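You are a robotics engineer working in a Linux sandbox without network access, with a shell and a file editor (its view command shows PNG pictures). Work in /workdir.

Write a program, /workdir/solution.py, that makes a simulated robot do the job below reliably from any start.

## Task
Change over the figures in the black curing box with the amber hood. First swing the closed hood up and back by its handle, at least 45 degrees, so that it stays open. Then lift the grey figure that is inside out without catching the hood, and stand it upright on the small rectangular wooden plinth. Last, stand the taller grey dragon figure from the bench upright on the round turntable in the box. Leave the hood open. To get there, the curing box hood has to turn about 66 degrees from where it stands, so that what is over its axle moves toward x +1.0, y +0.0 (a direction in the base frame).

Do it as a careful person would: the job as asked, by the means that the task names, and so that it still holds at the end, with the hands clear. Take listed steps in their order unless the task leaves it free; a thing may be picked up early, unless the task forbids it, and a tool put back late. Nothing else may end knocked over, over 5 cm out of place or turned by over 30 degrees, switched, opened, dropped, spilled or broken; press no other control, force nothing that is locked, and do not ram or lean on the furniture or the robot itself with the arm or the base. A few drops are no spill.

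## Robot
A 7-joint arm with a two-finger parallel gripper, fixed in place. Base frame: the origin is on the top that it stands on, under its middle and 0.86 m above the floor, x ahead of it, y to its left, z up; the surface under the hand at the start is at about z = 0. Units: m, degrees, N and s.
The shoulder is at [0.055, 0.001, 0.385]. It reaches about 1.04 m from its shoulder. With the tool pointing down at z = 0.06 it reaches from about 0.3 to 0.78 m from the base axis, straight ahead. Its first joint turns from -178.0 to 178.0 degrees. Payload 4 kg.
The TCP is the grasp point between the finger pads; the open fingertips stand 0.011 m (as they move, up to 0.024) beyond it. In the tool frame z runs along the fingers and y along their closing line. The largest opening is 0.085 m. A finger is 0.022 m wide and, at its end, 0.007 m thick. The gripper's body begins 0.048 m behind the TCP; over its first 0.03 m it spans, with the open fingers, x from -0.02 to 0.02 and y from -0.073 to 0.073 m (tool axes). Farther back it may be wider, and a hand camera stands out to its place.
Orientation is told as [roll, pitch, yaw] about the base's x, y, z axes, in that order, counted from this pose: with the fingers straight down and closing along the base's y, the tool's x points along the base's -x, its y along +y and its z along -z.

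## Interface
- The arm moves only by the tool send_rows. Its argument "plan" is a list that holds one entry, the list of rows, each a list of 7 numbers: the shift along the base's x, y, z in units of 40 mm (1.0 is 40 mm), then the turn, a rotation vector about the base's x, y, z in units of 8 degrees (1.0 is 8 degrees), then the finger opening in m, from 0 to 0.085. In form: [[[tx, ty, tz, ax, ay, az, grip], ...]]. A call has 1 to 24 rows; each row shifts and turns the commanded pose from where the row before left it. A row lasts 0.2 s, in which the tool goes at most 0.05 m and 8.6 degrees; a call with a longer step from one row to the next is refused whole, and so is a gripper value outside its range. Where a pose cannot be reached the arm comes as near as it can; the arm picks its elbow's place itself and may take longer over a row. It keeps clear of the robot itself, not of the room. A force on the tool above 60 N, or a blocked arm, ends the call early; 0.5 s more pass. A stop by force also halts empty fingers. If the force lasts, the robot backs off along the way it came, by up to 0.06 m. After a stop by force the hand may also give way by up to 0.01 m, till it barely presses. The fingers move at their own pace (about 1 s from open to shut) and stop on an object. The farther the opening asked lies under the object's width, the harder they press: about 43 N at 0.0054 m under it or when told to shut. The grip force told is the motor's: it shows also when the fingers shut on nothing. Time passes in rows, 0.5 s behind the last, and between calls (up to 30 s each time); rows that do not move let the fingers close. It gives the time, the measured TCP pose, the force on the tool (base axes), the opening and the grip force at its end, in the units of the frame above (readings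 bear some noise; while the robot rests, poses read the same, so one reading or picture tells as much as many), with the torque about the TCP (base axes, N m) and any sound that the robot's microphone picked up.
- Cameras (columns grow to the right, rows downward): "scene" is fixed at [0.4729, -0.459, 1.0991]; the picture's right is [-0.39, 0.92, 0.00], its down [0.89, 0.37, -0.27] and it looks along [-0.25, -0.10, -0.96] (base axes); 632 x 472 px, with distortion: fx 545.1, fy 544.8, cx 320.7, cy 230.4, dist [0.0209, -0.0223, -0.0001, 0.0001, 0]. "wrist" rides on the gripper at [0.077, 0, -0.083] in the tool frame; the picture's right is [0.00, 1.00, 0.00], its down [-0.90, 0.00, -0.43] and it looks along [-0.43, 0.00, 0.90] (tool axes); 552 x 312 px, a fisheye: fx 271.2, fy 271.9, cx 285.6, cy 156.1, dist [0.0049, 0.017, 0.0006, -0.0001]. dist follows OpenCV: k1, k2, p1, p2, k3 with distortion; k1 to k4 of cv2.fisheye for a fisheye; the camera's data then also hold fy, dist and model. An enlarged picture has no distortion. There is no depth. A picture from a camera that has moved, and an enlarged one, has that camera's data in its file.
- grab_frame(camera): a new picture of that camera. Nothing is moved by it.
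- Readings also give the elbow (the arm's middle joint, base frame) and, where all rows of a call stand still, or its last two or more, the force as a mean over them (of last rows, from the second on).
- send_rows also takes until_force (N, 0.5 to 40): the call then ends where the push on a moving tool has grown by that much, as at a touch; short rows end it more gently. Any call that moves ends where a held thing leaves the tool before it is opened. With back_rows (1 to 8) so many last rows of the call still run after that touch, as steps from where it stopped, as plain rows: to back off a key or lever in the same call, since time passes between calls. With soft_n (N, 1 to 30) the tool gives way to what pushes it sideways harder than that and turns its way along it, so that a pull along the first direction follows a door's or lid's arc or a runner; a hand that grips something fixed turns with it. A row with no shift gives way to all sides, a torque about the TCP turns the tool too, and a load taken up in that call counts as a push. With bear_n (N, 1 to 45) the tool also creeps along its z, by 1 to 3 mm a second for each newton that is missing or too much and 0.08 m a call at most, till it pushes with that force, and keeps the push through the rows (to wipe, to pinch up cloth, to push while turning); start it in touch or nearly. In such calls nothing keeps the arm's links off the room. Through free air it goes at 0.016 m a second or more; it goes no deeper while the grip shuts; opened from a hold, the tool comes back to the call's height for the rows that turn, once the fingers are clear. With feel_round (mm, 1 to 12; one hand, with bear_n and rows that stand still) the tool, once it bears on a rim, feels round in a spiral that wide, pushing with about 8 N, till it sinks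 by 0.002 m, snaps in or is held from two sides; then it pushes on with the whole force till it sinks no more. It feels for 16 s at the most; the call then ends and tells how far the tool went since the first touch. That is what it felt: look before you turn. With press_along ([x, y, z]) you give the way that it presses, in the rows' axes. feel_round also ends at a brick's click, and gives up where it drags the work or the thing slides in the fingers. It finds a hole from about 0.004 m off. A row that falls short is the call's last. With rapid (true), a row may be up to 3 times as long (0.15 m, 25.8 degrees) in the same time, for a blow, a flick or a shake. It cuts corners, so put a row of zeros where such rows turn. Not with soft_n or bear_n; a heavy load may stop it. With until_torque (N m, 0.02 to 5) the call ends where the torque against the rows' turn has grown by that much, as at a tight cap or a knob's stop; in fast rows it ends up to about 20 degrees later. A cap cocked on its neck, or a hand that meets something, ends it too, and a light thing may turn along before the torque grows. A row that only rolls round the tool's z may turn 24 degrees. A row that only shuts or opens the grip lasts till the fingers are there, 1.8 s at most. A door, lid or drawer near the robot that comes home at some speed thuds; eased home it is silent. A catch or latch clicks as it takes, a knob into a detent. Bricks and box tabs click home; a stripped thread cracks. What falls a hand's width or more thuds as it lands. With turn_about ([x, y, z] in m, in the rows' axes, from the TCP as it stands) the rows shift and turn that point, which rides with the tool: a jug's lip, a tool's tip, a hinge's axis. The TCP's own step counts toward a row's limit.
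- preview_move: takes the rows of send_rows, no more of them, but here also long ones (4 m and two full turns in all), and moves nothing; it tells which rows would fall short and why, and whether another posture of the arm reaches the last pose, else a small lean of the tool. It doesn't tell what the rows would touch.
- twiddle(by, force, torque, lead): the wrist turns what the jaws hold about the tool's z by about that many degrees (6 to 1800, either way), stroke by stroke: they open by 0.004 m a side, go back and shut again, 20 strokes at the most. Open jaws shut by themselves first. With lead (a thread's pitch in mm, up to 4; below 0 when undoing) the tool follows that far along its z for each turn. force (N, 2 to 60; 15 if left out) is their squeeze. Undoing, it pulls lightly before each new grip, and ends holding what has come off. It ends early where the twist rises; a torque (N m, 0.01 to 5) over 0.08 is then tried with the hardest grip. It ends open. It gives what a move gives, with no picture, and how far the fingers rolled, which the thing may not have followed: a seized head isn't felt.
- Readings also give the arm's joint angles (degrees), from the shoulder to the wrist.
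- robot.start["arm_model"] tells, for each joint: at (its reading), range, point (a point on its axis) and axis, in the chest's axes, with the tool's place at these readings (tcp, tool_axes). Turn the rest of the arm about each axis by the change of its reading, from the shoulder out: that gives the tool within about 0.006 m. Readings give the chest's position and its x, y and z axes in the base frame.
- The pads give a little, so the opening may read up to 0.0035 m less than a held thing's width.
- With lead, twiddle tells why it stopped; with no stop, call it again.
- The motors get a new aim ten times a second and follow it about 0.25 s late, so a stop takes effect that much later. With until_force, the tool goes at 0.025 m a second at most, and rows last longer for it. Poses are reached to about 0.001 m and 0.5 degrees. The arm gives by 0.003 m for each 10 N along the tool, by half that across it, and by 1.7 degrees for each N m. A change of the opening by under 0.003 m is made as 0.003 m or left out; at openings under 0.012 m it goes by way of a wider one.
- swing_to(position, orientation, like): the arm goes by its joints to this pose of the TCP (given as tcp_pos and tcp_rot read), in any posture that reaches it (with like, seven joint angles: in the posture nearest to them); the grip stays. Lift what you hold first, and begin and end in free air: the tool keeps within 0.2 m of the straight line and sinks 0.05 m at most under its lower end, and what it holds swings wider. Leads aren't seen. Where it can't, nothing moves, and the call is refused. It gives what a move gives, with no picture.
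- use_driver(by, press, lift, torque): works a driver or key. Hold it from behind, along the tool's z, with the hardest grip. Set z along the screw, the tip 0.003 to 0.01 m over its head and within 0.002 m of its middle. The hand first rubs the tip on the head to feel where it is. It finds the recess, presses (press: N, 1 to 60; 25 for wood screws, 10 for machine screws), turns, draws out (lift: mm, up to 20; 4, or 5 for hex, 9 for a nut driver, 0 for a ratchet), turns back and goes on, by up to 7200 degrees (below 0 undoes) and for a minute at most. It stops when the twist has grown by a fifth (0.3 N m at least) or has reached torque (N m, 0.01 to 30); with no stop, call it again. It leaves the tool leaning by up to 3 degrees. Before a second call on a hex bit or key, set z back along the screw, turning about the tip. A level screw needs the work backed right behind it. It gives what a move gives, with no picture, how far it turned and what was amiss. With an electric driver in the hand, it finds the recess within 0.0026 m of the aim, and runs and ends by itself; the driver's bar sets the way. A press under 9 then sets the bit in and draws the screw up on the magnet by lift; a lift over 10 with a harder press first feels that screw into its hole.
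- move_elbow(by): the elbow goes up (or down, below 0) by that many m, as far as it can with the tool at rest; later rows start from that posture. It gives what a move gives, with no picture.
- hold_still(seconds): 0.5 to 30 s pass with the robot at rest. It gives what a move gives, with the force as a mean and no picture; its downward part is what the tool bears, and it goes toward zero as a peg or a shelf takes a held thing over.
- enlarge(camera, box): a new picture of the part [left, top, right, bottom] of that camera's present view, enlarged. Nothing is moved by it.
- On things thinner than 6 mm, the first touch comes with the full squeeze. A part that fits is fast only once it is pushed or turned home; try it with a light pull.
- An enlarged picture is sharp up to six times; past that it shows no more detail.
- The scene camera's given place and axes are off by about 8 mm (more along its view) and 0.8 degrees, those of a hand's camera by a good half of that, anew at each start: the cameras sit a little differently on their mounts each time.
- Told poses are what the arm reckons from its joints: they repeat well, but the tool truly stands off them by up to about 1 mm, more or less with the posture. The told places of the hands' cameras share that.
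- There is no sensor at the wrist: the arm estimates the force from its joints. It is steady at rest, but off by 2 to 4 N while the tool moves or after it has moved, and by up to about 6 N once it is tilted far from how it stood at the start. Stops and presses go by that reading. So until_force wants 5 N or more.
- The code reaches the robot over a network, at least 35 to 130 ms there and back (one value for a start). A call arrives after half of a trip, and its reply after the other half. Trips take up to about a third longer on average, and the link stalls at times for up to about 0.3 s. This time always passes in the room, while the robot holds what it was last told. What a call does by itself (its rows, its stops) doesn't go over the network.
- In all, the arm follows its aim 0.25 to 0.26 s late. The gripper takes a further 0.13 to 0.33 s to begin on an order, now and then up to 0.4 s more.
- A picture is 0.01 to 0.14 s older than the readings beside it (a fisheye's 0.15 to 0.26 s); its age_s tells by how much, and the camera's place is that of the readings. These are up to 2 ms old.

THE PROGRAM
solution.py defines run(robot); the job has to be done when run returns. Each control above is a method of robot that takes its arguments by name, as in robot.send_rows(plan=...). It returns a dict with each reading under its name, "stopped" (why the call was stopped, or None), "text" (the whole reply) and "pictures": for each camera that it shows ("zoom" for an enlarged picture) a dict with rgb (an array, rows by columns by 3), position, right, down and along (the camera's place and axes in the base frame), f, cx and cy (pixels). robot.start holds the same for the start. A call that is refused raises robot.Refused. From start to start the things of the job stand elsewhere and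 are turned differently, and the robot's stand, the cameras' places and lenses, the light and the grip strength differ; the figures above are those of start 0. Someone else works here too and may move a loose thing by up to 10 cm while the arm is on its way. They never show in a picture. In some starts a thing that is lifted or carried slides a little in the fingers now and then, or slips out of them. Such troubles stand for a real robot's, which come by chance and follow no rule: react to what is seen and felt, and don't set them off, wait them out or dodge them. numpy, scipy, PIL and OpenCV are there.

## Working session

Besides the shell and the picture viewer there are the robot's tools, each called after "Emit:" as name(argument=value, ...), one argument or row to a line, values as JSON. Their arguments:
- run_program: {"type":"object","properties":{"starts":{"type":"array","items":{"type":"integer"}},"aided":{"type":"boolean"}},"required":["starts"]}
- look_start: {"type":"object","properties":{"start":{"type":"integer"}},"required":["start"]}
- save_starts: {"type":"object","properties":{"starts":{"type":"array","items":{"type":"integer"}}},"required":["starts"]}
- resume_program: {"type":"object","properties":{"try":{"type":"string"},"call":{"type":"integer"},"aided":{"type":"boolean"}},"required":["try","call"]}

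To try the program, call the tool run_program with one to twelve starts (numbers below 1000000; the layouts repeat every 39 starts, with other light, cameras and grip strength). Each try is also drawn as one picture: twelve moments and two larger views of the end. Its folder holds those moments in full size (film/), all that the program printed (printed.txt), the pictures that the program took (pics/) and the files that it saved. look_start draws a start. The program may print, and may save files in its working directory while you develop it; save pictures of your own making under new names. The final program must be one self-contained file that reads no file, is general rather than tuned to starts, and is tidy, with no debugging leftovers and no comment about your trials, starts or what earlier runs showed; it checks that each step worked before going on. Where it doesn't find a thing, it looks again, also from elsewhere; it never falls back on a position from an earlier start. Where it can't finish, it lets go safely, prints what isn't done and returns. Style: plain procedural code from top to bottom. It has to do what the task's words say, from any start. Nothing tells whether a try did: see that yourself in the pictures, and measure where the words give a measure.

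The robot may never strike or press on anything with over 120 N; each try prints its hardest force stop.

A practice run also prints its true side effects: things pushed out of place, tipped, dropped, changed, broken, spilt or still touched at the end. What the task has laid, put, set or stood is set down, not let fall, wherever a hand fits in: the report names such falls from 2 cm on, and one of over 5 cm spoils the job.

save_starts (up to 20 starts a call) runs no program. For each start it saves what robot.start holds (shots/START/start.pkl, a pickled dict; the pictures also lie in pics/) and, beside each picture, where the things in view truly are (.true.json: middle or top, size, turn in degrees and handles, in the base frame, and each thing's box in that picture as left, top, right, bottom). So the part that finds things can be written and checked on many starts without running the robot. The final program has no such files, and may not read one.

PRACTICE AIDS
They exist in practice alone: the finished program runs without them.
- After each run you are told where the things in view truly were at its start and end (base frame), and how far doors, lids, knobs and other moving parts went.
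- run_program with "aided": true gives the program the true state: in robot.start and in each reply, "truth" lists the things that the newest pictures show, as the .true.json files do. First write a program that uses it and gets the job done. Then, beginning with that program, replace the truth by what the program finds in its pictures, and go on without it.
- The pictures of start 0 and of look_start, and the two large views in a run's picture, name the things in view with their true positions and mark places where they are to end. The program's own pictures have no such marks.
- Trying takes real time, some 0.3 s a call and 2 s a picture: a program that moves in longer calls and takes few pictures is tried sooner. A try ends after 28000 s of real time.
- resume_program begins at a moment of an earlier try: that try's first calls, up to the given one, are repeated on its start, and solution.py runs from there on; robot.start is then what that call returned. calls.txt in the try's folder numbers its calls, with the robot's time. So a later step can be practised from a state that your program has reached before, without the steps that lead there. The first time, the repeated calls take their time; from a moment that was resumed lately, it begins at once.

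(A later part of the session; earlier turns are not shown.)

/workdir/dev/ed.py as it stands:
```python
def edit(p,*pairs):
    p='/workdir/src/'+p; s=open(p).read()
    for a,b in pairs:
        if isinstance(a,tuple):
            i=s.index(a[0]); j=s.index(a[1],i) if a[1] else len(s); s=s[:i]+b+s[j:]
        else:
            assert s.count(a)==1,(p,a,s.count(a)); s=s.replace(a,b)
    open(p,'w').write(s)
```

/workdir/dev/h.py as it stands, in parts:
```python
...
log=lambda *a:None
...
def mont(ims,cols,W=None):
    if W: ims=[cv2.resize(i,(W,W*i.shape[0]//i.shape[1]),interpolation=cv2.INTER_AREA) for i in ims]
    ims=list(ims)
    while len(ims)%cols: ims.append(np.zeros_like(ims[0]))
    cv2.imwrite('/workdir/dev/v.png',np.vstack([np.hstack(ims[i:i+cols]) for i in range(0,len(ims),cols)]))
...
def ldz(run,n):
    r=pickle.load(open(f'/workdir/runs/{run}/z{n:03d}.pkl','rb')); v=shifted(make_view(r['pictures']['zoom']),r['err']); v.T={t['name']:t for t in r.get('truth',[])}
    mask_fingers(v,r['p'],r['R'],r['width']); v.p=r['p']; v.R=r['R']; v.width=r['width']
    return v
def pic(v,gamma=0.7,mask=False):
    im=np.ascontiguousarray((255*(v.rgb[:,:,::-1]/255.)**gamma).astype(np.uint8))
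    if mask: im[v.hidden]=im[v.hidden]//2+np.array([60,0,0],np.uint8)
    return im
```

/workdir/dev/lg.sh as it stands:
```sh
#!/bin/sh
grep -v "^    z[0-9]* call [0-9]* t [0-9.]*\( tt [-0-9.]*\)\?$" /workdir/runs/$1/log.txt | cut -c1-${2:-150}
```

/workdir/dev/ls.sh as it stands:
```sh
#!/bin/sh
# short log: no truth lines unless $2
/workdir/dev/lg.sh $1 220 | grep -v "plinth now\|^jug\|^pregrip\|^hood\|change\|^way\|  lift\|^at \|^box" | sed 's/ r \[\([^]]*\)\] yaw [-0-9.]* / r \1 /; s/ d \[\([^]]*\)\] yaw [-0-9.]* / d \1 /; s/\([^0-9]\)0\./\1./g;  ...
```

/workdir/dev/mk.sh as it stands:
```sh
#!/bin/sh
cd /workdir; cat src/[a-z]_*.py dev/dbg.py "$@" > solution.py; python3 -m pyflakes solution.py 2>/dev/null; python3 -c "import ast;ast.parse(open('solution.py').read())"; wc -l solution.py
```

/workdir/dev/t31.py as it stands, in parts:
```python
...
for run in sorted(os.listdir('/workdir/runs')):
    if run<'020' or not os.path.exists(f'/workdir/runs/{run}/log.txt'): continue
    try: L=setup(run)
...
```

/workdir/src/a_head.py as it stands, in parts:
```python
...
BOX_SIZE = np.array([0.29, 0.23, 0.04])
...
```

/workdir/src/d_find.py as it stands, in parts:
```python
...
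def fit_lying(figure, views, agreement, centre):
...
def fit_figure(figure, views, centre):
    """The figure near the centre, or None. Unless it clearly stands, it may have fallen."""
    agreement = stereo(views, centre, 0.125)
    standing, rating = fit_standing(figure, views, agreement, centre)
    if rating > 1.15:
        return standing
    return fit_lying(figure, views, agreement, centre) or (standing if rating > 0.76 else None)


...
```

```bash
cd /workdir; for s in 43 45 46 47 56 57 58 59; do echo "== $s $(cat runs/026_start$s/printed.txt)"; dev/ls.sh 026_start$s | grep -v "^lying\|^plinth\|^last look\|^end" | cut -c1-140; done
```

```text
== 43 
  !elbow 26 [.3701 -.2032 .5839] [-32.3 61.4 21.8 51.1 5.4 28.4 -66.0]
  !elbow 27 [.3699 -.202 .5849] [-32.2 61.3 21.8 50.9 5.4 28.6 -66.1]
fit dragon [.261 -.499 156.45] .74 1.35
fit robot figure [.468 -.621 203.55] .59 .92
grasp [.465 -.622 .097 .0 -38.0 8.0] rel -164 [2.31 2.55] [2.31]
closed .0163 24.2
 h(.59 .6 t0) h(.78 .78 t0) h(.66 .66 t0) h(.7 .7 t0) h(.81 .81 t0)
touch -1 .0161
fit robot figure [.049 -.517 182.25] .7 1.28
fit dragon [.262 -.499 157.5] .72 1.32
grasp [.263 -.502 .075 .0 -25.0 152.0] rel 6 [1.84 1.85] [1.84]
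closed .0305 23.8
 h(.55 .88 t0) h(.8 .8 t0) h(.66 .66 t0) h(.73 .73 t0) h(.7 .7 t0) h(.72 .72 t0)
touch 0 .0305
fit dragon [.468 -.638 -3.0] .59 .88
fit robot figure [.049 -.516 183.3] .73 1.29
== 45 
fit dragon [.26 -.458 101.55] .75 1.36
fit robot figure [.468 -.637 354.0] .8 1.15
grasp [.465 -.637 .097 .0 -38.0 -8.0] rel 2 [1.7 1.7] [1.7]
closed .0164 26.0
 h(.57 .81 t2) h(.56 .94 t1) h(.55 .64 t1) h(.69 .69 t1) h(.56 .84 t2)
touch -3 .016
fit robot figure [.049 -.571 -7.2] .77 1.33
fit dragon [.26 -.458 102.0] .75 1.36
grasp [.258 -.46 .074 .0 -32.0 84.0] rel 18 [1.6 1.64] [1.6]
closed .0304 25.7
 h(.51 .73 t3) h(.76 .76 t3) h(.47 .85 t3) h(.7 .7 t0) h(.18 .61 t4) h(.68 .68 t0)
touch 3 .0304
fit dragon [.465 -.638 358.8] .6 .93
fit robot figure [.049 -.571 351.75] .78 1.36
== 46 
fit dragon [.187 -.499 4.8] .76 1.42
fit robot figure [.48 -.659 166.5] .65 1.06
grasp [.477 -.658 .097 .0 -38.0 -12.0] rel 178 [1.9 1.91] [1.9]
closed .016 21.8
 h(.34 .92 t1) h(.79 .79 t1) h(.67 .67 t1) h(.71 .71 t0) h(.94 .94 t0) h(.49 .86 t1)
touch -1 .016
fit robot figure [.033 -.501 168.45] .7 1.28
fit dragon [.187 -.499 4.8] .73 1.38
grasp [.195 -.493 .075 .0 -25.0 132.0] rel -127 [2.42 2.46] [2.42]
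closed .05 21.7
 h(.62 .92 t0) h(.89 .89 t0) h(.02 .55 t5)
loose grip .017 [[.21 -.51 .0]]
touch 6 .0464
touch 6 .0464
fit dragon [.216 -.509 216.0] .79 1.43
grasp [.214 -.52 .074 .0 -32.0 160.0] rel 56 [2.2 2.22] [2.2]
closed .05 21.8
 h(.68 .68 t0) h(.9 .9 t0) h(.62 .77 t1) h(.62 .77 t1) h(.65 .65 t1) h(.73 .73 t1)
touch 1 .0491
fit dragon [.462 -.646 55.5] .62 1.01
fit robot figure [.033 -.501 169.5] .72 1.3
== 47 
fit dragon [.178 -.789 -15.0] .67 1.27
fit robot figure [.446 -.702 186.0] .72 1.11
grasp [.443 -.701 .097 .0 -38.0 -12.0] rel -162 [2.64 2.72] [2.64]
closed .016 35.9
 h(.6 .72 t4) h(.76 .76 t4) h(.65 .76 t4) h(.74 .74 t0) h(.83 .83 t0)
touch -2 .016
fit robot figure [.023 -.672 151.95] .62 1.18
fit dragon [.178 -.788 345.0] .65 1.26
grasp [.178 -.785 .074 .0 -32.0 -48.0] rel 33 [2.77 2.9] [2.77]
closed .0308 35.1
 h(.39 .66 t5) h(.88 .88 t5) h(.91 .91 t5) h(.69 .69 t0) h(.75 .75 t0)
touch 2 .0308
fit dragon [.465 -.689 338.7] .7 1.08
fit robot figure [.023 -.672 152.55] .71 1.29
== 56 
fit dragon [.055 -.621 37.5] .78 1.34
fit robot figure [.438 -.694 363.75] .76 1.19
grasp [.435 -.693 .097 .0 -38.0 -12.0] rel 16 [1.84 1.97] [1.84]
closed .0237 37.9
 h(.87 .87 t0) h(.36 .58 t5) h(.67 .67 t5) h(.68 .68 t0)
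touch -5 .0159
fit robot figure [.212 -.687 313.5] .75 1.31
fit dragon [.055 -.621 38.25] .81 1.35
grasp [.057 -.61 .074 .0 -32.0 -24.0] rel 62 [2.06 2.11] [2.06]
closed .0492 37.3
 h(.96 .96 t0) h(.93 .93 t0) h(.94 .94 t0) h(.65 .65 t0) h(.58 .67 t1)
touch 1 .0492
fit dragon [.464 -.693 37.5] .56 .96
fit robot figure [.212 -.686 312.3] .78 1.31
== 57 
fit dragon [.179 -.784 166.2] .82 1.43
fit robot figure [.48 -.635 270.0] .64 1.03
grasp [.477 -.635 .097 .0 -38.0 .0] rel -90 [2.53 2.55] [2.53]
closed .0616 25.5
 h(.95 .95 t0) h(.67 .67 t0) h(.64 .66 t0) h(.71 .71 t0) h(.64 .59 t0) h(.81 .81 t0)
touch 0 .0616
fit robot figure [.016 -.694 234.0] .74 1.29
fit dragon [.179 -.784 166.2] .8 1.42
grasp [.169 -.787 .074 .0 -32.0 -60.0] rel -134 [2.04 2.12] [2.04]
closed .05 25.4
 h(.57 .96 t1) h(.85 .85 t1) h(.81 .81 t1) h(.74 .74 t1) h(.73 .73 t1)
touch 0 .0497
fit dragon [.467 -.641 208.5] .55 1.06
fit robot figure [.016 -.694 234.75] .7 1.25
== 58 
fit dragon [.007 -.704 65.55] .79 1.4
fit robot figure [.494 -.644 -1.5] .7 1.12
grasp [.491 -.643 .097 .0 -38.0 -4.0] rel 2 [1.54 1.62] [1.54]
closed .0159 36.1
 h(.55 .91 t0) h(.64 .74 t2) h(.6 .65 t2) h(.66 .66 t2) h(.87 .87 t2)
touch -2 .0159
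fit robot figure [.124 -.549 -9.45] .73 1.29
fit dragon [.007 -.703 64.5] .81 1.44
grasp [.008 -.693 .074 .0 -32.0 192.0] rel -128 [2.83 2.89] [2.83]
closed .05 34.7
 h(.9 .9 t0) h(.86 .86 t0) h(.93 .93 t0) h(.9 .9 t0) h(.74 .74 t0) h(.91 .91 t0) h(.81 .81 t0) h(.57 .79 t1) h(.76 .76 t1) h(.77 .77 t1)
touch -1 .0496
fit dragon [.467 -.639 222.75] .61 1.11
fit robot figure [.124 -.549 -9.0] .74 1.32
== 59 
fit dragon [.191 -.569 381.0] .79 1.35
fit robot figure [.447 -.647 309.0] .76 1.13
grasp [.445 -.646 .097 .0 -31.0 -32.0] rel -19 [2.77 2.82] [2.77]
closed .0247 28.8
 h(.78 .78 t0) h(.75 .75 t0) h(.63 .68 t3) h(.67 .67 t0) h(.83 .83 t0)
touch 1 .0239
fit robot figure [.052 -.643 313.5] .78 1.33
fit dragon [.191 -.569 26.25] .79 1.34
grasp [.195 -.558 .074 .0 -32.0 -32.0] rel 58 [1.72 1.74] [1.72]
closed .0499 28.7
 h(.96 .96 t0) h(.84 .84 t0) h(.85 .85 t0) h(.7 .7 t0) h(.78 .78 t0)
touch 1 .0497
fit dragon [.465 -.641 30.75] .52 .82
fit robot figure [.052 -.643 312.75] .79 1.34
```

```bash
cd /workdir; sed -i "s/run<'020'/run<'026'/" dev/t31.py; python3 dev/t31.py; cat > dev/t30.py <<'E'
exec(open('/workdir/dev/h.py').read())
import re
def last3(run,what):
    L=open(f'/workdir/runs/{run}/log.txt').read().split('\n'); zs=[]; out=[]
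    for l in L:
        if l.startswith('    z'): zs.append(int(l[5:8]))
        if l.startswith(what): out.append(zs[-3:])
    return out
ims=[]
for run in ('026_start59','026_start43'):
    ims+=[pic(ldz(run,n),mask=True) for n in last3(run,'fit dragon [0.4')[-1]]
mont(ims,3,450)
E
python3 dev/t30.py
```

```text
026_start43 rob [  0.468  -0.621 203.55 ] 0.59 0.92 on 0.67 off 0.09 rim 0.32 
026_start43 dra [ 0.468 -0.638 -3.   ] 0.59 0.88 on 0.71 off 0.12 rim 0.29 [9 8 8 9 7 7 8 6 7 3 8 9 7 6 7 1 2]
026_start45 rob [  0.468  -0.637 354.   ] 0.8 1.15 on 0.85 off 0.05 rim 0.34 
026_start45 dra [  0.465  -0.638 358.8  ] 0.6 0.93 on 0.69 off 0.10 rim 0.33 [8 8 8 8 8 8 8 8 6 0 7 9 7 3 9 2 4]
026_start46 rob [  0.48   -0.659 166.5  ] 0.65 1.06 on 0.77 off 0.11 rim 0.40 
026_start46 dra [ 0.462 -0.646 55.5  ] 0.62 1.01 on 0.67 off 0.04 rim 0.38 [9 8 9 9 8 6 8 8 4 0 1 6 7 3 8 5 7]
026_start47 rob [  0.446  -0.702 186.   ] 0.72 1.11 on 0.79 off 0.07 rim 0.38 
026_start47 dra [  0.465  -0.689 338.7  ] 0.7 1.08 on 0.78 off 0.08 rim 0.38 [8 8 8 8 7 7 8 7 7 6 7 8 8 7 7 6 5]
026_start56 rob [  0.438  -0.694 363.75 ] 0.76 1.19 on 0.82 off 0.05 rim 0.43 
026_start56 dra [ 0.464 -0.693 37.5  ] 0.56 0.96 on 0.62 off 0.06 rim 0.39 [9 9 9 9 8 7 8 7 3 0 2 7 6 2 6 2 4]
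026_start57 rob [  0.48   -0.635 270.   ] 0.64 1.03 on 0.74 off 0.10 rim 0.38 
026_start57 dra [  0.467  -0.641 208.5  ] 0.55 1.06 on 0.61 off 0.07 rim 0.51 [8 2 2 4 7 8 8 7 8 7 4 8 7 6 1 1 8]
026_start58 rob [ 0.494 -0.644 -1.5  ] 0.7 1.12 on 0.82 off 0.12 rim 0.41 
026_start58 dra [  0.467  -0.639 222.75 ] 0.61 1.11 on 0.68 off 0.08 rim 0.50 [8 5 6 4 5 8 8 7 8 1 5 7 8 8 4 6 8]
026_start59 rob [  0.447  -0.647 309.   ] 0.76 1.13 on 0.83 off 0.07 rim 0.36 
026_start59 dra [ 0.465 -0.641 30.75 ] 0.52 0.82 on 0.61 off 0.11 rim 0.30 [9 8 8 8 6 7 8 6 2 0 4 8 7 1 2 4 5]
```

View /workdir/dev/v.png

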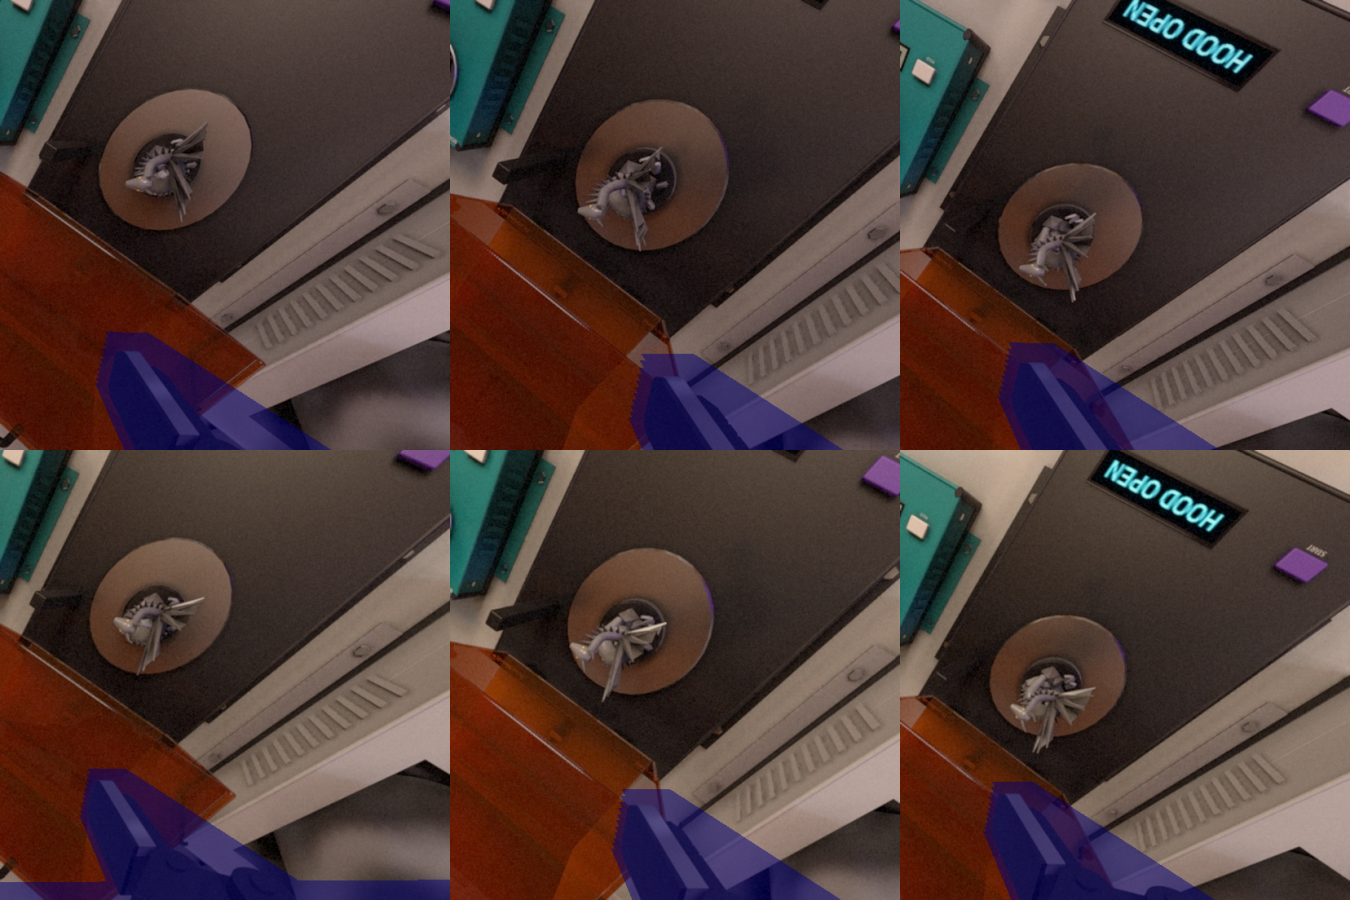

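```bash
cd /workdir; cat > /tmp/e.py <<'E'
import sys; sys.path.insert(0,'/workdir/dev')
from ed import edit
edit('d_find.py',
 ('''    return fit_lying(figure, views, agreement, centre) or (standing if rating > 0.76 else None)''',
  '''    enough = 0.65 if standing.at[2] >= BOX_SIZE[2] else 0.76
    return fit_lying(figure, views, agreement, centre) or (standing if rating > enough else None)'''))
E
python3 /tmp/e.py; dev/mk.sh
```

```text
1241 solution.py
```

Emit:
run_program(
  starts=[60,62,63,64,65,66,67,68,69,70,71,76],
  aided=true,
)

```text
start 60: the simulator could not run this start; take another

start 62: the program ran to its end; ended at 228 s after 170 calls; force stops 0; side effects: none; picture: runs/027_start62/film.png
truly, at the start (base frame, m): curing box hood middle [0.464, -0.64, 0.125], turned to -0.0 degrees (shut 0.0, open 85.0); statue plinth middle [0.189, -0.533, 0.013], turned 142.0 degrees; raw dragon casting middle [0.031, -0.644, 0.053], turned -122.0 degrees; resin casting manual middle [0.533, -0.014, 0.455], turned -90.0 degrees; turntable manual middle [0.54, 0.004, 0.455], turned -90.0 degrees; drum tuning manual middle [0.537, 0.022, 0.455], turned -90.0 degrees; ultrasonic bath time knob middle [0.39, -0.31, 0.109], turned to 0.0 degrees (shut 0.0, open 60.0); patch wiring manual middle [0.542, 0.04, 0.455], turned -90.0 degrees; ultrasonic bath start button middle [0.392, -0.365, 0.103], slid to -0.0 (shut 0.0, open 0.002); room acoustics manual middle [0.532, 0.058, 0.455], turned -90.0 degrees; bright paint pot middle [0.652, -0.535, 0.583], turned -80.0 degrees; mic placement manual middle [0.532, 0.076, 0.455], turned -90.0 degrees; cleaning tank middle [0.52, -0.37, 0.118], turned 0.0 degrees; bright paint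 pot middle [0.652, -0.578, 0.583], turned -93.0 degrees; tape deck manual middle [0.537, 0.112, 0.455], turned -90.0 degrees
truly, at the end (base frame, m): curing box hood middle [0.602, -0.64, 0.159], turned to 70.6 degrees (shut 0.0, open 85.0); raw robot casting middle [0.188, -0.533, 0.061], turned 111.0 degrees; statue plinth middle [0.189, -0.533, 0.013], turned 142.0 degrees; raw dragon casting middle [0.462, -0.639, 0.101], turned -121.0 degrees; curing box turntable top top [0.465, -0.64, 0.048], turned -95.0 degrees; water jug middle [0.145, -0.33, 0.073], turned -90.0 degrees; curing box start button middle [0.32, -0.57, 0.043], slid to -0.0 (shut 0.0, open 0.002); ultrasonic bath start button middle [0.392, -0.365, 0.103], slid to -0.0 (shut 0.0, open 0.002); ultrasonic bath time knob middle [0.39, -0.31, 0.109], turned to 0.0 degrees (shut 0.0, open 60.0); cleaning tank middle [0.52, -0.37, 0.118], turned 0.0 degrees; curing box turntable middle [0.465, -0.64, 0.045], turned to 5.5 degrees (shut 0.0, open 360.0)
truly, parts that move: curing box hood turns from 0 (shut) to 85 (open) degrees: -0 at the start, -0 to 72.8 on the way, 70.6 at the end; ultrasonic bath time knob turns from 0 (shut) to 60 (open) degrees: 0 at the start, 0 to 0 on the way, 0 at the end; ultrasonic bath start button slides from 0 (shut) to 2 (open) mm: -0 at the start, -0 to -0 on the way, -0 at the end; curing box start button slides from 0 (shut) to 2 (open) mm: -0 at the start, -0 to -0 on the way, -0 at the end; paint mixer shake button slides from 0 (shut) to 2 (open) mm: -0 at the start, -0 to -0 on the way, -0 at the end; badge press lever turns from 0 (shut) to 35 (open) degrees: -0 at the start, -0 to -0 on the way, -0 at the end; paint mixer spinning cup turns from 0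 (shut) to 360 (open) degrees: 0 at the start, 0 to 0 on the way, 0 at the end; badge press ram slides from 0 (shut) to 87 (open) mm: -0 at the start, -0 to -0 on the way, -0 at the end

start 63: the program ran to its end; ended at 242 s after 177 calls; force stops 0; side effects: none; picture: runs/027_start63/film.png
truly, at the start (base frame, m): curing box hood middle [0.464, -0.64, 0.125], turned to -0.0 degrees (shut 0.0, open 85.0); statue plinth middle [0.0, -0.611, 0.013], turned 148.0 degrees; raw dragon casting middle [0.199, -0.544, 0.053], turned -129.0 degrees; water jug middle [0.145, -0.33, 0.073], turned -90.0 degrees
truly, at the end (base frame, m): curing box hood middle [0.603, -0.64, 0.158], turned to 71.2 degrees (shut 0.0, open 85.0); raw robot casting middle [-0.005, -0.611, 0.061], turned -26.0 degrees; statue plinth middle [0.0, -0.611, 0.013], turned 148.0 degrees; raw dragon casting middle [0.465, -0.639, 0.101], turned -133.0 degrees; curing box turntable top top [0.465, -0.64, 0.048], turned -58.0 degrees; water jug middle [0.145, -0.33, 0.073], turned -90.0 degrees; curing box start button middle [0.32, -0.57, 0.043], slid to -0.0 (shut 0.0, open 0.002); ultrasonic bath start button middle [0.392, -0.365, 0.103], slid to -0.0 (shut 0.0, open 0.002); ultrasonic bath time knob middle [0.39, -0.31, 0.109], turned to 0.0 degrees (shut 0.0, open 60.0); cleaning tank middle [0.52, -0.37, 0.118], turned 0.0 degrees; curing box turntable middle [0.465, -0.64, 0.045], turned to -31.5 degrees (shut 0.0, open 360.0)
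truly, parts that move: curing box hood turns from 0 (shut) to 85 (open) degrees: -0 at the start, -0 to 73.2 on the way, 71.2 at the end; ultrasonic bath start button slides from 0 (shut) to 2 (open) mm: -0 at the start, -0 to -0 on the way, -0 at the end; ultrasonic bath time knob turns from 0 (shut) to 60 (open) degrees: 0 at the start, 0 to 0 on the way, 0 at the end; curing box start button slides from 0 (shut) to 2 (open) mm: -0 at the start, -0 to -0 on the way, -0 at the end; paint mixer shake button slides from 0 (shut) to 2 (open) mm: -0 at the start, -0 to -0 on the way, -0 at the end; badge press lever turns from 0 (shut) to 35 (open) degrees: -0 at the start, -0 to -0 on the way, -0 at the end; paint mixer spinning cup turns from 0 (shut) to 360 (open) degrees: 0 at the start, 0 to 0 on the way, 0 at the end; badge press ram slides from 0 (shut) to 87 (open) mm: -0 at the start, -0 to -0 on the way, -0 at the end

start 64: the program ran to its end; ended at 257 s after 174 calls; force stops 0; side effects: none; picture: runs/027_start64/film.png
truly, at the start (base frame, m): curing box hood middle [0.464, -0.64, 0.125], turned to -0.0 degrees (shut 0.0, open 85.0); statue plinth middle [0.104, -0.738, 0.013], turned 78.0 degrees; raw dragon casting middle [0.21, -0.579, 0.053], turned -29.0 degrees; resin casting manual middle [0.533, -0.014, 0.455], turned -90.0 degrees; turntable manual middle [0.54, 0.004, 0.455], turned -90.0 degrees; drum tuning manual middle [0.537, 0.022, 0.455], turned -90.0 degrees; ultrasonic bath time knob middle [0.39, -0.31, 0.109], turned to 0.0 degrees (shut 0.0, open 60.0); patch wiring manual middle [0.542, 0.04, 0.455], turned -90.0 degrees; ultrasonic bath start button middle [0.392, -0.365, 0.103], slid to -0.0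 (shut 0.0, open 0.002); room acoustics manual middle [0.532, 0.058, 0.455], turned -90.0 degrees; mic placement manual middle [0.532, 0.076, 0.455], turned -90.0 degrees; water jug middle [0.145, -0.33, 0.073], turned -90.0 degrees; valve data manual middle [0.541, 0.094, 0.455], turned -90.0 degrees
truly, at the end (base frame, m): curing box hood middle [0.603, -0.64, 0.158], turned to 71.0 degrees (shut 0.0, open 85.0); raw robot casting middle [0.103, -0.74, 0.061], turned 70.0 degrees; statue plinth middle [0.104, -0.738, 0.013], turned 78.0 degrees; raw dragon casting middle [0.465, -0.638, 0.101], turned -26.0 degrees; curing box turntable top top [0.465, -0.64, 0.048], turned -91.0 degrees; water jug middle [0.145, -0.33, 0.073], turned -90.0 degrees; curing box start button middle [0.32, -0.57, 0.043], slid to -0.0 (shut 0.0, open 0.002); ultrasonic bath start button middle [0.392, -0.365, 0.103], slid to -0.0 (shut 0.0, open 0.002); ultrasonic bath time knob middle [0.39, -0.31, 0.109], turned to 0.0 degrees (shut 0.0, open 60.0); bright paint pot middle [0.228, -0.77, 0.023], turned 0.0 degrees; cleaning tank middle [0.52, -0.37, 0.118], turned 0.0 degrees; curing box turntable middle [0.465, -0.64, 0.045], turned to 0.6 degrees (shut 0.0, open 360.0); sponge middle [0.008, -0.77, 0.016]
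truly, parts that move: curing box hood turns from 0 (shut) to 85 (open) degrees: -0 at the start, -0 to 72.8 on the way, 71 at the end; ultrasonic bath time knob turns from 0 (shut) to 60 (open) degrees: 0 at the start, 0 to 0 on the way, 0 at the end; ultrasonic bath start button slides from 0 (shut) to 2 (open) mm: -0 at the start, -0 to -0 on the way, -0 at the end; curing box start button slides from 0 (shut) to 2 (open) mm: -0 at the start, -0 to -0 on the way, -0 at the end; pickup winder wire spool turns from 0 (shut) to 360 (open) degrees: 0 at the start, 0 to 0 on the way, 0 at the end; paint mixer shake button slides from 0 (shut) to 2 (open) mm: -0 at the start, -0 to -0 on the way, -0 at the end; paint mixer spinning cup turns from 0 (shut) to 360 (open) degrees: 0 at the start, 0 to 0 on the way, 0 at the end; badge press lever turns from 0 (shut) to 35 (open) degrees: -0 at the start, -0 to -0 on the way, -0 at the end

start 65: the program ran to its end; ended at 276 s after 188 calls; force stops 0; side effects: none; picture: runs/027_start65/film.png
truly, at the start (base frame, m): curing box hood middle [0.464, -0.69, 0.125], turned to -0.0 degrees (shut 0.0, open 85.0); statue plinth middle [0.185, -0.64, 0.013], turned 168.0 degrees; raw dragon casting middle [-0.006, -0.524, 0.053], turned 144.0 degrees; resin casting manual middle [0.533, -0.064, 0.455], turned -90.0 degrees; turntable manual middle [0.54, -0.046, 0.455], turned -90.0 degrees; drum tuning manual middle [0.537, -0.028, 0.455], turned -90.0 degrees; patch wiring manual middle [0.542, -0.01, 0.455], turned -90.0 degrees; room acoustics manual middle [0.532, 0.008, 0.455], turned -90.0 degrees; mic placement manual middle [0.532, 0.026, 0.455], turned -90.0 degrees; valve data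 manual middle [0.541, 0.044, 0.455], turned -90.0 degrees; tape deck manual middle [0.537, 0.062, 0.455], turned -90.0 degrees; soldering station heat knob middle [0.433, 0.055, 0.245], turned to -0.0 degrees (shut 0.0, open 270.0); soldering station power switch middle [0.429, 0.155, 0.24], turned to -0.0 degrees (shut 0.0, open 44.0); pickup winder zero button middle [0.325, -0.128, 0.063], slid to -0.0 (shut 0.0, open 0.002); ultrasonic bath time knob middle [0.39, -0.36, 0.109], turned to 0.0 degrees (shut 0.0, open 60.0); pickup winder face plate middle [0.337, -0.04, 0.066], turned to 0.0 degrees (shut 0.0, open 360.0)
truly, at the end (base frame, m): curing box hood middle [0.604, -0.69, 0.158], turned to 71.5 degrees (shut 0.0, open 85.0); raw robot casting middle [0.178, -0.638, 0.061], turned -16.0 degrees; statue plinth middle [0.185, -0.64, 0.013], turned 168.0 degrees; raw dragon casting middle [0.461, -0.689, 0.101], turned -16.0 degrees; curing box turntable top top [0.465, -0.69, 0.048], turned -103.0 degrees; water jug middle [0.145, -0.38, 0.073], turned -90.0 degrees; curing box start button middle [0.32, -0.62, 0.043], slid to -0.0 (shut 0.0, open 0.002); ultrasonic bath start button middle [0.392, -0.415, 0.103], slid to -0.0 (shut 0.0, open 0.002); ultrasonic bath time knob middle [0.39, -0.36, 0.109], turned to 0.0 degrees (shut 0.0, open 60.0); bright paint pot middle [0.255, -0.82, 0.023], turned 0.0 degrees; cleaning tank middle [0.52, -0.42, 0.118], turned 0.0 degrees; curing box turntable middle [0.465, -0.69, 0.045], turned to 12.7 degrees (shut 0.0, open 360.0); sponge middle [0.035, -0.82, 0.016]
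truly, parts that move: curing box hood turns from 0 (shut) to 85 (open) degrees: -0 at the start, -0 to 73.5 on the way, 71.5 at the end; soldering station heat knob turns from 0 (shut) to 270 (open) degrees: -0 at the start, -0 to -0 on the way, -0 at the end; soldering station power switch turns from 0 (shut) to 44 (open) degrees: -0 at the start, -0 to -0 on the way, -0 at the end; pickup winder zero button slides from 0 (shut) to 2 (open) mm: -0 at the start, -0 to -0 on the way, -0 at the end; ultrasonic bath time knob turns from 0 (shut) to 60 (open) degrees: 0 at the start, 0 to 0 on the way, 0 at the end; pickup winder face plate turns from 0 (shut) to 360 (open) degrees: 0 at the start, 0 to 0 on the way, 0 at the end; ultrasonic bath start button slides from 0 (shut) to 2 (open) mm: -0 at the start, -0 to -0 on the way, -0 at the end; curing box start button slides from 0 (shut) to 2 (open) mm: -0 at the start, -0 to -0 on the way, -0 at the end

start 66: the program ran to its end; ended at 244 s after 178 calls; force stops 0; side effects: none; picture: runs/027_start66/film.png
truly, at the start (base frame, m): curing box hood middle [0.464, -0.69, 0.125], turned to -0.0 degrees (shut 0.0, open 85.0); statue plinth middle [0.207, -0.707, 0.013], turned -155.0 degrees; raw dragon casting middle [0.07, -0.529, 0.053], turned 27.0 degrees; resin casting manual middle [0.533, -0.064, 0.455], turned -90.0 degrees; turntable manual middle [0.54, -0.046, 0.455], turned -90.0 degrees; ultrasonic bath time knob middle [0.39, -0.36, 0.109], turned to 0.0 degrees (shut 0.0, open 60.0); patch wiring manual middle [0.542, -0.01, 0.455], turned -90.0 degrees; ultrasonic bath start button middle [0.392, -0.415, 0.103], slid to -0.0 (shut 0.0, open 0.002); room acoustics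 manual middle [0.532, 0.008, 0.455], turned -90.0 degrees; water jug middle [0.145, -0.38, 0.073], turned -90.0 degrees; pickup winder wire spool middle [0.175, -0.126, 0.076], turned to 0.0 degrees (shut 0.0, open 360.0); pickup winder crank middle [0.225, -0.079, 0.094], turned to 0.0 degrees (shut 0.0, open 360.0); bright paint pot middle [0.652, -0.37, 0.583], turned -115.0 degrees; bright paint pot middle [0.652, -0.413, 0.583], turned -78.0 degrees
truly, at the end (base frame, m): curing box hood middle [0.606, -0.69, 0.157], turned to 72.7 degrees (shut 0.0, open 85.0); raw robot casting middle [0.208, -0.706, 0.061], turned -93.0 degrees; statue plinth middle [0.207, -0.707, 0.013], turned -155.0 degrees; raw dragon casting middle [0.466, -0.69, 0.101], turned -14.0 degrees; curing box turntable top top [0.465, -0.69, 0.048], turned -90.0 degrees; water jug middle [0.145, -0.38, 0.073], turned -90.0 degrees; curing box start button middle [0.32, -0.62, 0.043], slid to -0.0 (shut 0.0, open 0.002); ultrasonic bath start button middle [0.392, -0.415, 0.103], slid to -0.0 (shut 0.0, open 0.002); ultrasonic bath time knob middle [0.39, -0.36, 0.109], turned to 0.0 degrees (shut 0.0, open 60.0); bright paint pot middle [0.248, -0.82, 0.023], turned 0.0 degrees; cleaning tank middle [0.52, -0.42, 0.118], turned 0.0 degrees; curing box turntable middle [0.465, -0.69, 0.045], turned to 0.2 degrees (shut 0.0, open 360.0); sponge middle [0.028, -0.82, 0.016]
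truly, parts that move: curing box hood turns from 0 (shut) to 85 (open) degrees: -0 at the start, -0 to 74.7 on the way, 72.7 at the end; ultrasonic bath time knob turns from 0 (shut) to 60 (open) degrees: 0 at the start, 0 to 0 on the way, 0 at the end; ultrasonic bath start button slides from 0 (shut) to 2 (open) mm: -0 at the start, -0 to -0 on the way, -0 at the end; pickup winder wire spool turns from 0 (shut) to 360 (open) degrees: 0 at the start, 0 to 0 on the way, 0 at the end; pickup winder crank turns from 0 (shut) to 360 (open) degrees: 0 at the start, 0 to 0 on the way, 0 at the end; curing box start button slides from 0 (shut) to 2 (open) mm: -0 at the start, -0 to -0 on the way, -0 at the end; paint mixer shake button slides from 0 (shut) to 2 (open) mm: -0 at the start, -0 to -0 on the way, -0 at the end; paint mixer spinning cup turns from 0 (shut) to 360 (open) degrees: 0 at the start, 0 to 0 on the way, 0 at the end

start 67: the simulator could not run this start; take another

start 68: the program ran to its end; ended at 223 s after 177 calls; force stops 0; side effects: none; picture: runs/027_start68/film.png
truly, at the start (base frame, m): curing box hood middle [0.464, -0.69, 0.125], turned to -0.0 degrees (shut 0.0, open 85.0); statue plinth middle [0.039, -0.59, 0.013], turned 104.0 degrees; raw dragon casting middle [0.116, -0.7, 0.053], turned 16.0 degrees; water jug middle [0.145, -0.38, 0.073], turned -90.0 degrees
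truly, at the end (base frame, m): curing box hood middle [0.604, -0.69, 0.158], turned to 71.7 degrees (shut 0.0, open 85.0); raw robot casting middle [0.04, -0.59, 0.061], turned -12.0 degrees; statue plinth middle [0.039, -0.59, 0.013], turned 104.0 degrees; raw dragon casting middle [0.467, -0.688, 0.101], turned -3.0 degrees; curing box turntable top top [0.465, -0.69, 0.048], turned -98.0 degrees; water jug middle [0.145, -0.38, 0.073], turned -90.0 degrees; curing box start button middle [0.32, -0.62, 0.043], slid to -0.0 (shut 0.0, open 0.002); ultrasonic bath start button middle [0.392, -0.415, 0.103], slid to -0.0 (shut 0.0, open 0.002); ultrasonic bath time knob middle [0.39, -0.36, 0.109], turned to 0.0 degrees (shut 0.0, open 60.0); bright paint pot middle [0.213, -0.82, 0.023], turned 0.0 degrees; cleaning tank middle [0.52, -0.42, 0.118], turned 0.0 degrees; curing box turntable middle [0.465, -0.69, 0.045], turned to 7.9 degrees (shut 0.0, open 360.0)
truly, parts that move: curing box hood turns from 0 (shut) to 85 (open) degrees: -0 at the start, -0 to 74 on the way, 71.7 at the end; ultrasonic bath start button slides from 0 (shut) to 2 (open) mm: -0 at the start, -0 to -0 on the way, -0 at the end; ultrasonic bath time knob turns from 0 (shut) to 60 (open) degrees: 0 at the start, 0 to 0 on the way, 0 at the end; curing box start button slides from 0 (shut) to 2 (open) mm: -0 at the start, -0 to -0 on the way, -0 at the end; paint mixer shake button slides from 0 (shut) to 2 (open) mm: -0 at the start, -0 to -0 on the way, -0 at the end; badge press lever turns from 0 (shut) to 35 (open) degrees: -0 at the start, -0 to -0 on the way, -0 at the end; paint mixer spinning cup turns from 0 (shut) to 360 (open) degrees: 0 at the start, 0 to 0 on the way, 0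 at the end; badge press ram slides from 0 (shut) to 87 (open) mm: -0 at the start, -0 to -0 on the way, -0 at the end

start 69: the simulator could not run this start; take another

start 70: the program ran to its end; ended at 251 s after 179 calls; force stops 0; side effects: none; picture: runs/027_start70/film.png
truly, at the start (base frame, m): curing box hood middle [0.464, -0.64, 0.125], turned to -0.0 degrees (shut 0.0, open 85.0); statue plinth middle [0.044, -0.529, 0.013], turned -178.0 degrees; raw dragon casting middle [0.157, -0.59, 0.053], turned 170.0 degrees; water jug middle [0.145, -0.33, 0.073], turned -90.0 degrees
truly, at the end (base frame, m): curing box hood middle [0.605, -0.64, 0.157], turned to 72.0 degrees (shut 0.0, open 85.0); raw robot casting middle [0.044, -0.529, 0.061], turned 99.0 degrees; statue plinth middle [0.044, -0.529, 0.013], turned -178.0 degrees; raw dragon casting middle [0.465, -0.642, 0.101], turned 2.0 degrees; curing box turntable top top [0.465, -0.64, 0.048], turned -86.0 degrees; water jug middle [0.145, -0.33, 0.073], turned -90.0 degrees; curing box start button middle [0.32, -0.57, 0.043], slid to -0.0 (shut 0.0, open 0.002); ultrasonic bath start button middle [0.392, -0.365, 0.103], slid to -0.0 (shut 0.0, open 0.002); ultrasonic bath time knob middle [0.39, -0.31, 0.109], turned to 0.0 degrees (shut 0.0, open 60.0); bright paint pot middle [0.236, -0.77, 0.023], turned 0.0 degrees; cleaning tank middle [0.52, -0.37, 0.118], turned 0.0 degrees; curing box turntable middle [0.465, -0.64, 0.045], turned to -4.0 degrees (shut 0.0, open 360.0); sponge middle [0.016, -0.77, 0.016]
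truly, parts that move: curing box hood turns from 0 (shut) to 85 (open) degrees: -0 at the start, -0 to 74.1 on the way, 72 at the end; ultrasonic bath start button slides from 0 (shut) to 2 (open) mm: -0 at the start, -0 to -0 on the way, -0 at the end; ultrasonic bath time knob turns from 0 (shut) to 60 (open) degrees: 0 at the start, 0 to 0 on the way, 0 at the end; curing box start button slides from 0 (shut) to 2 (open) mm: -0 at the start, -0 to -0 on the way, -0 at the end; paint mixer shake button slides from 0 (shut) to 2 (open) mm: -0 at the start, -0 to -0 on the way, -0 at the end; badge press lever turns from 0 (shut) to 35 (open) degrees: -0 at the start, -0 to -0 on the way, -0 at the end; paint mixer spinning cup turns from 0 (shut) to 360 (open) degrees: 0 at the start, 0 to 0 on the way, 0 at the end; badge press ram slides from 0 (shut) to 87 (open) mm: -0 at the start, -0 to -0 on the way, -0 at the end

start 71: the program ran to its end; ended at 276 s after 186 calls; force stops 0; side effects: none; picture: runs/027_start71/film.png
truly, at the start (base frame, m): curing box hood middle [0.464, -0.69, 0.125], turned to -0.0 degrees (shut 0.0, open 85.0); statue plinth middle [0.095, -0.732, 0.013], turned -142.0 degrees; raw dragon casting middle [0.15, -0.521, 0.053], turned 170.0 degrees; ultrasonic bath time knob middle [0.39, -0.36, 0.109], turned to 0.0 degrees (shut 0.0, open 60.0); ultrasonic bath start button middle [0.392, -0.415, 0.103], slid to -0.0 (shut 0.0, open 0.002); resin casting manual middle [0.533, -0.064, 0.455], turned -90.0 degrees; water jug middle [0.145, -0.38, 0.073], turned -90.0 degrees; cleaning tank middle [0.52, -0.42, 0.118], turned 0.0 degrees; turntable manual middle [0.54, -0.046, 0.455], turned -90.0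 degrees; drum tuning manual middle [0.537, -0.028, 0.455], turned -90.0 degrees; pickup winder zero button middle [0.325, -0.128, 0.063], slid to -0.0 (shut 0.0, open 0.002); patch wiring manual middle [0.542, -0.01, 0.455], turned -90.0 degrees; pickup winder wire spool middle [0.175, -0.126, 0.076], turned to 0.0 degrees (shut 0.0, open 360.0); pickup winder crank middle [0.225, -0.079, 0.094], turned to 0.0 degrees (shut 0.0, open 360.0); room acoustics manual middle [0.532, 0.008, 0.455], turned -90.0 degrees; mic placement manual middle [0.532, 0.026, 0.455], turned -90.0 degrees
truly, at the end (base frame, m): curing box hood middle [0.603, -0.69, 0.158], turned to 71.2 degrees (shut 0.0, open 85.0); raw robot casting middle [0.101, -0.73, 0.061], turned 144.0 degrees; statue plinth middle [0.095, -0.732, 0.013], turned -142.0 degrees; raw dragon casting middle [0.465, -0.694, 0.101], turned -13.0 degrees; curing box turntable top top [0.465, -0.69, 0.048], turned -106.0 degrees; water jug middle [0.145, -0.38, 0.073], turned -90.0 degrees; curing box start button middle [0.32, -0.62, 0.043], slid to -0.0 (shut 0.0, open 0.002); ultrasonic bath start button middle [0.392, -0.415, 0.103], slid to -0.0 (shut 0.0, open 0.002); ultrasonic bath time knob middle [0.39, -0.36, 0.109], turned to 0.0 degrees (shut 0.0, open 60.0); cleaning tank middle [0.52, -0.42, 0.118], turned 0.0 degrees; curing box turntable middle [0.465, -0.69, 0.045], turned to 16.3 degrees (shut 0.0, open 360.0)
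truly, parts that move: curing box hood turns from 0 (shut) to 85 (open) degrees: -0 at the start, -0 to 73.1 on the way, 71.2 at the end; ultrasonic bath time knob turns from 0 (shut) to 60 (open) degrees: 0 at the start, 0 to 0 on the way, 0 at the end; ultrasonic bath start button slides from 0 (shut) to 2 (open) mm: -0 at the start, -0 to -0 on the way, -0 at the end; pickup winder zero button slides from 0 (shut) to 2 (open) mm: -0 at the start, -0 to -0 on the way, -0 at the end; pickup winder wire spool turns from 0 (shut) to 360 (open) degrees: 0 at the start, 0 to 0 on the way, 0 at the end; pickup winder crank turns from 0 (shut) to 360 (open) degrees: 0 at the start, 0 to 0 on the way, 0 at the end; curing box start button slides from 0 (shut) to 2 (open) mm: -0 at the start, -0 to -0 on the way, -0 at the end; paint mixer shake button slides from 0 (shut) to 2 (open) mm: -0 at the start, -0 to -0 on the way, -0 at the end

start 76: the program ran to its end; ended at 233 s after 178 calls; force stops 0; side effects: none; picture: runs/027_start76/film.png
truly, at the start (base frame, m): curing box hood middle [0.464, -0.64, 0.125], turned to -0.0 degrees (shut 0.0, open 85.0); statue plinth middle [0.008, -0.657, 0.013], turned -90.0 degrees; raw dragon casting middle [0.29, -0.428, 0.053], turned -58.0 degrees; resin casting manual middle [0.533, -0.014, 0.455], turned -90.0 degrees; turntable manual middle [0.54, 0.004, 0.455], turned -90.0 degrees; drum tuning manual middle [0.537, 0.022, 0.455], turned -90.0 degrees; patch wiring manual middle [0.542, 0.04, 0.455], turned -90.0 degrees; room acoustics manual middle [0.532, 0.058, 0.455], turned -90.0 degrees; mic placement manual middle [0.532, 0.076, 0.455], turned -90.0 degrees; bright paint pot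 middle [0.652, -0.406, 0.583], turned -91.0 degrees; valve data manual middle [0.541, 0.094, 0.455], turned -90.0 degrees; bright paint pot middle [0.652, -0.449, 0.583], turned -104.0 degrees; tape deck manual middle [0.537, 0.112, 0.455], turned -90.0 degrees; bright paint pot middle [0.652, -0.492, 0.583], turned -67.0 degrees; ultrasonic bath time knob middle [0.39, -0.31, 0.109], turned to 0.0 degrees (shut 0.0, open 60.0); soldering station heat knob middle [0.433, 0.105, 0.245], turned to -0.0 degrees (shut 0.0, open 270.0)
truly, at the end (base frame, m): curing box hood middle [0.607, -0.64, 0.157], turned to 73.0 degrees (shut 0.0, open 85.0); raw robot casting middle [0.008, -0.659, 0.061], turned -117.0 degrees; statue plinth middle [0.008, -0.657, 0.013], turned -90.0 degrees; raw dragon casting middle [0.466, -0.637, 0.101], turned -120.0 degrees; curing box turntable top top [0.465, -0.64, 0.048], turned -90.0 degrees; water jug middle [0.145, -0.33, 0.073], turned -90.0 degrees; curing box start button middle [0.32, -0.57, 0.043], slid to -0.0 (shut 0.0, open 0.002); ultrasonic bath start button middle [0.392, -0.365, 0.103], slid to -0.0 (shut 0.0, open 0.002); ultrasonic bath time knob middle [0.39, -0.31, 0.109], turned to 0.0 degrees (shut 0.0, open 60.0); cleaning tank middle [0.52, -0.37, 0.118], turned 0.0 degrees; curing box turntable middle [0.465, -0.64, 0.045], turned to 0.5 degrees (shut 0.0, open 360.0)
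truly, parts that move: curing box hood turns from 0 (shut) to 85 (open) degrees: -0 at the start, -0 to 74.7 on the way, 73 at the end; ultrasonic bath time knob turns from 0 (shut) to 60 (open) degrees: 0 at the start, 0 to 0 on the way, 0 at the end; soldering station heat knob turns from 0 (shut) to 270 (open) degrees: -0 at the start, -0 to -0 on the way, -0 at the end; ultrasonic bath start button slides from 0 (shut) to 2 (open) mm: -0 at the start, -0 to -0 on the way, -0 at the end; curing box start button slides from 0 (shut) to 2 (open) mm: -0 at the start, -0 to -0 on the way, -0 at the end; paint mixer shake button slides from 0 (shut) to 2 (open) mm: -0 at the start, -0 to -0 on the way, -0 at the end; badge press lever turns from 0 (shut) to 35 (open) degrees: -0 at the start, -0 to -0 on the way, -0 at the end; paint mixer spinning cup turns from 0 (shut) to 360 (open) degrees: 0 at the start, 0 to 0 on the way, 0 at the end
```

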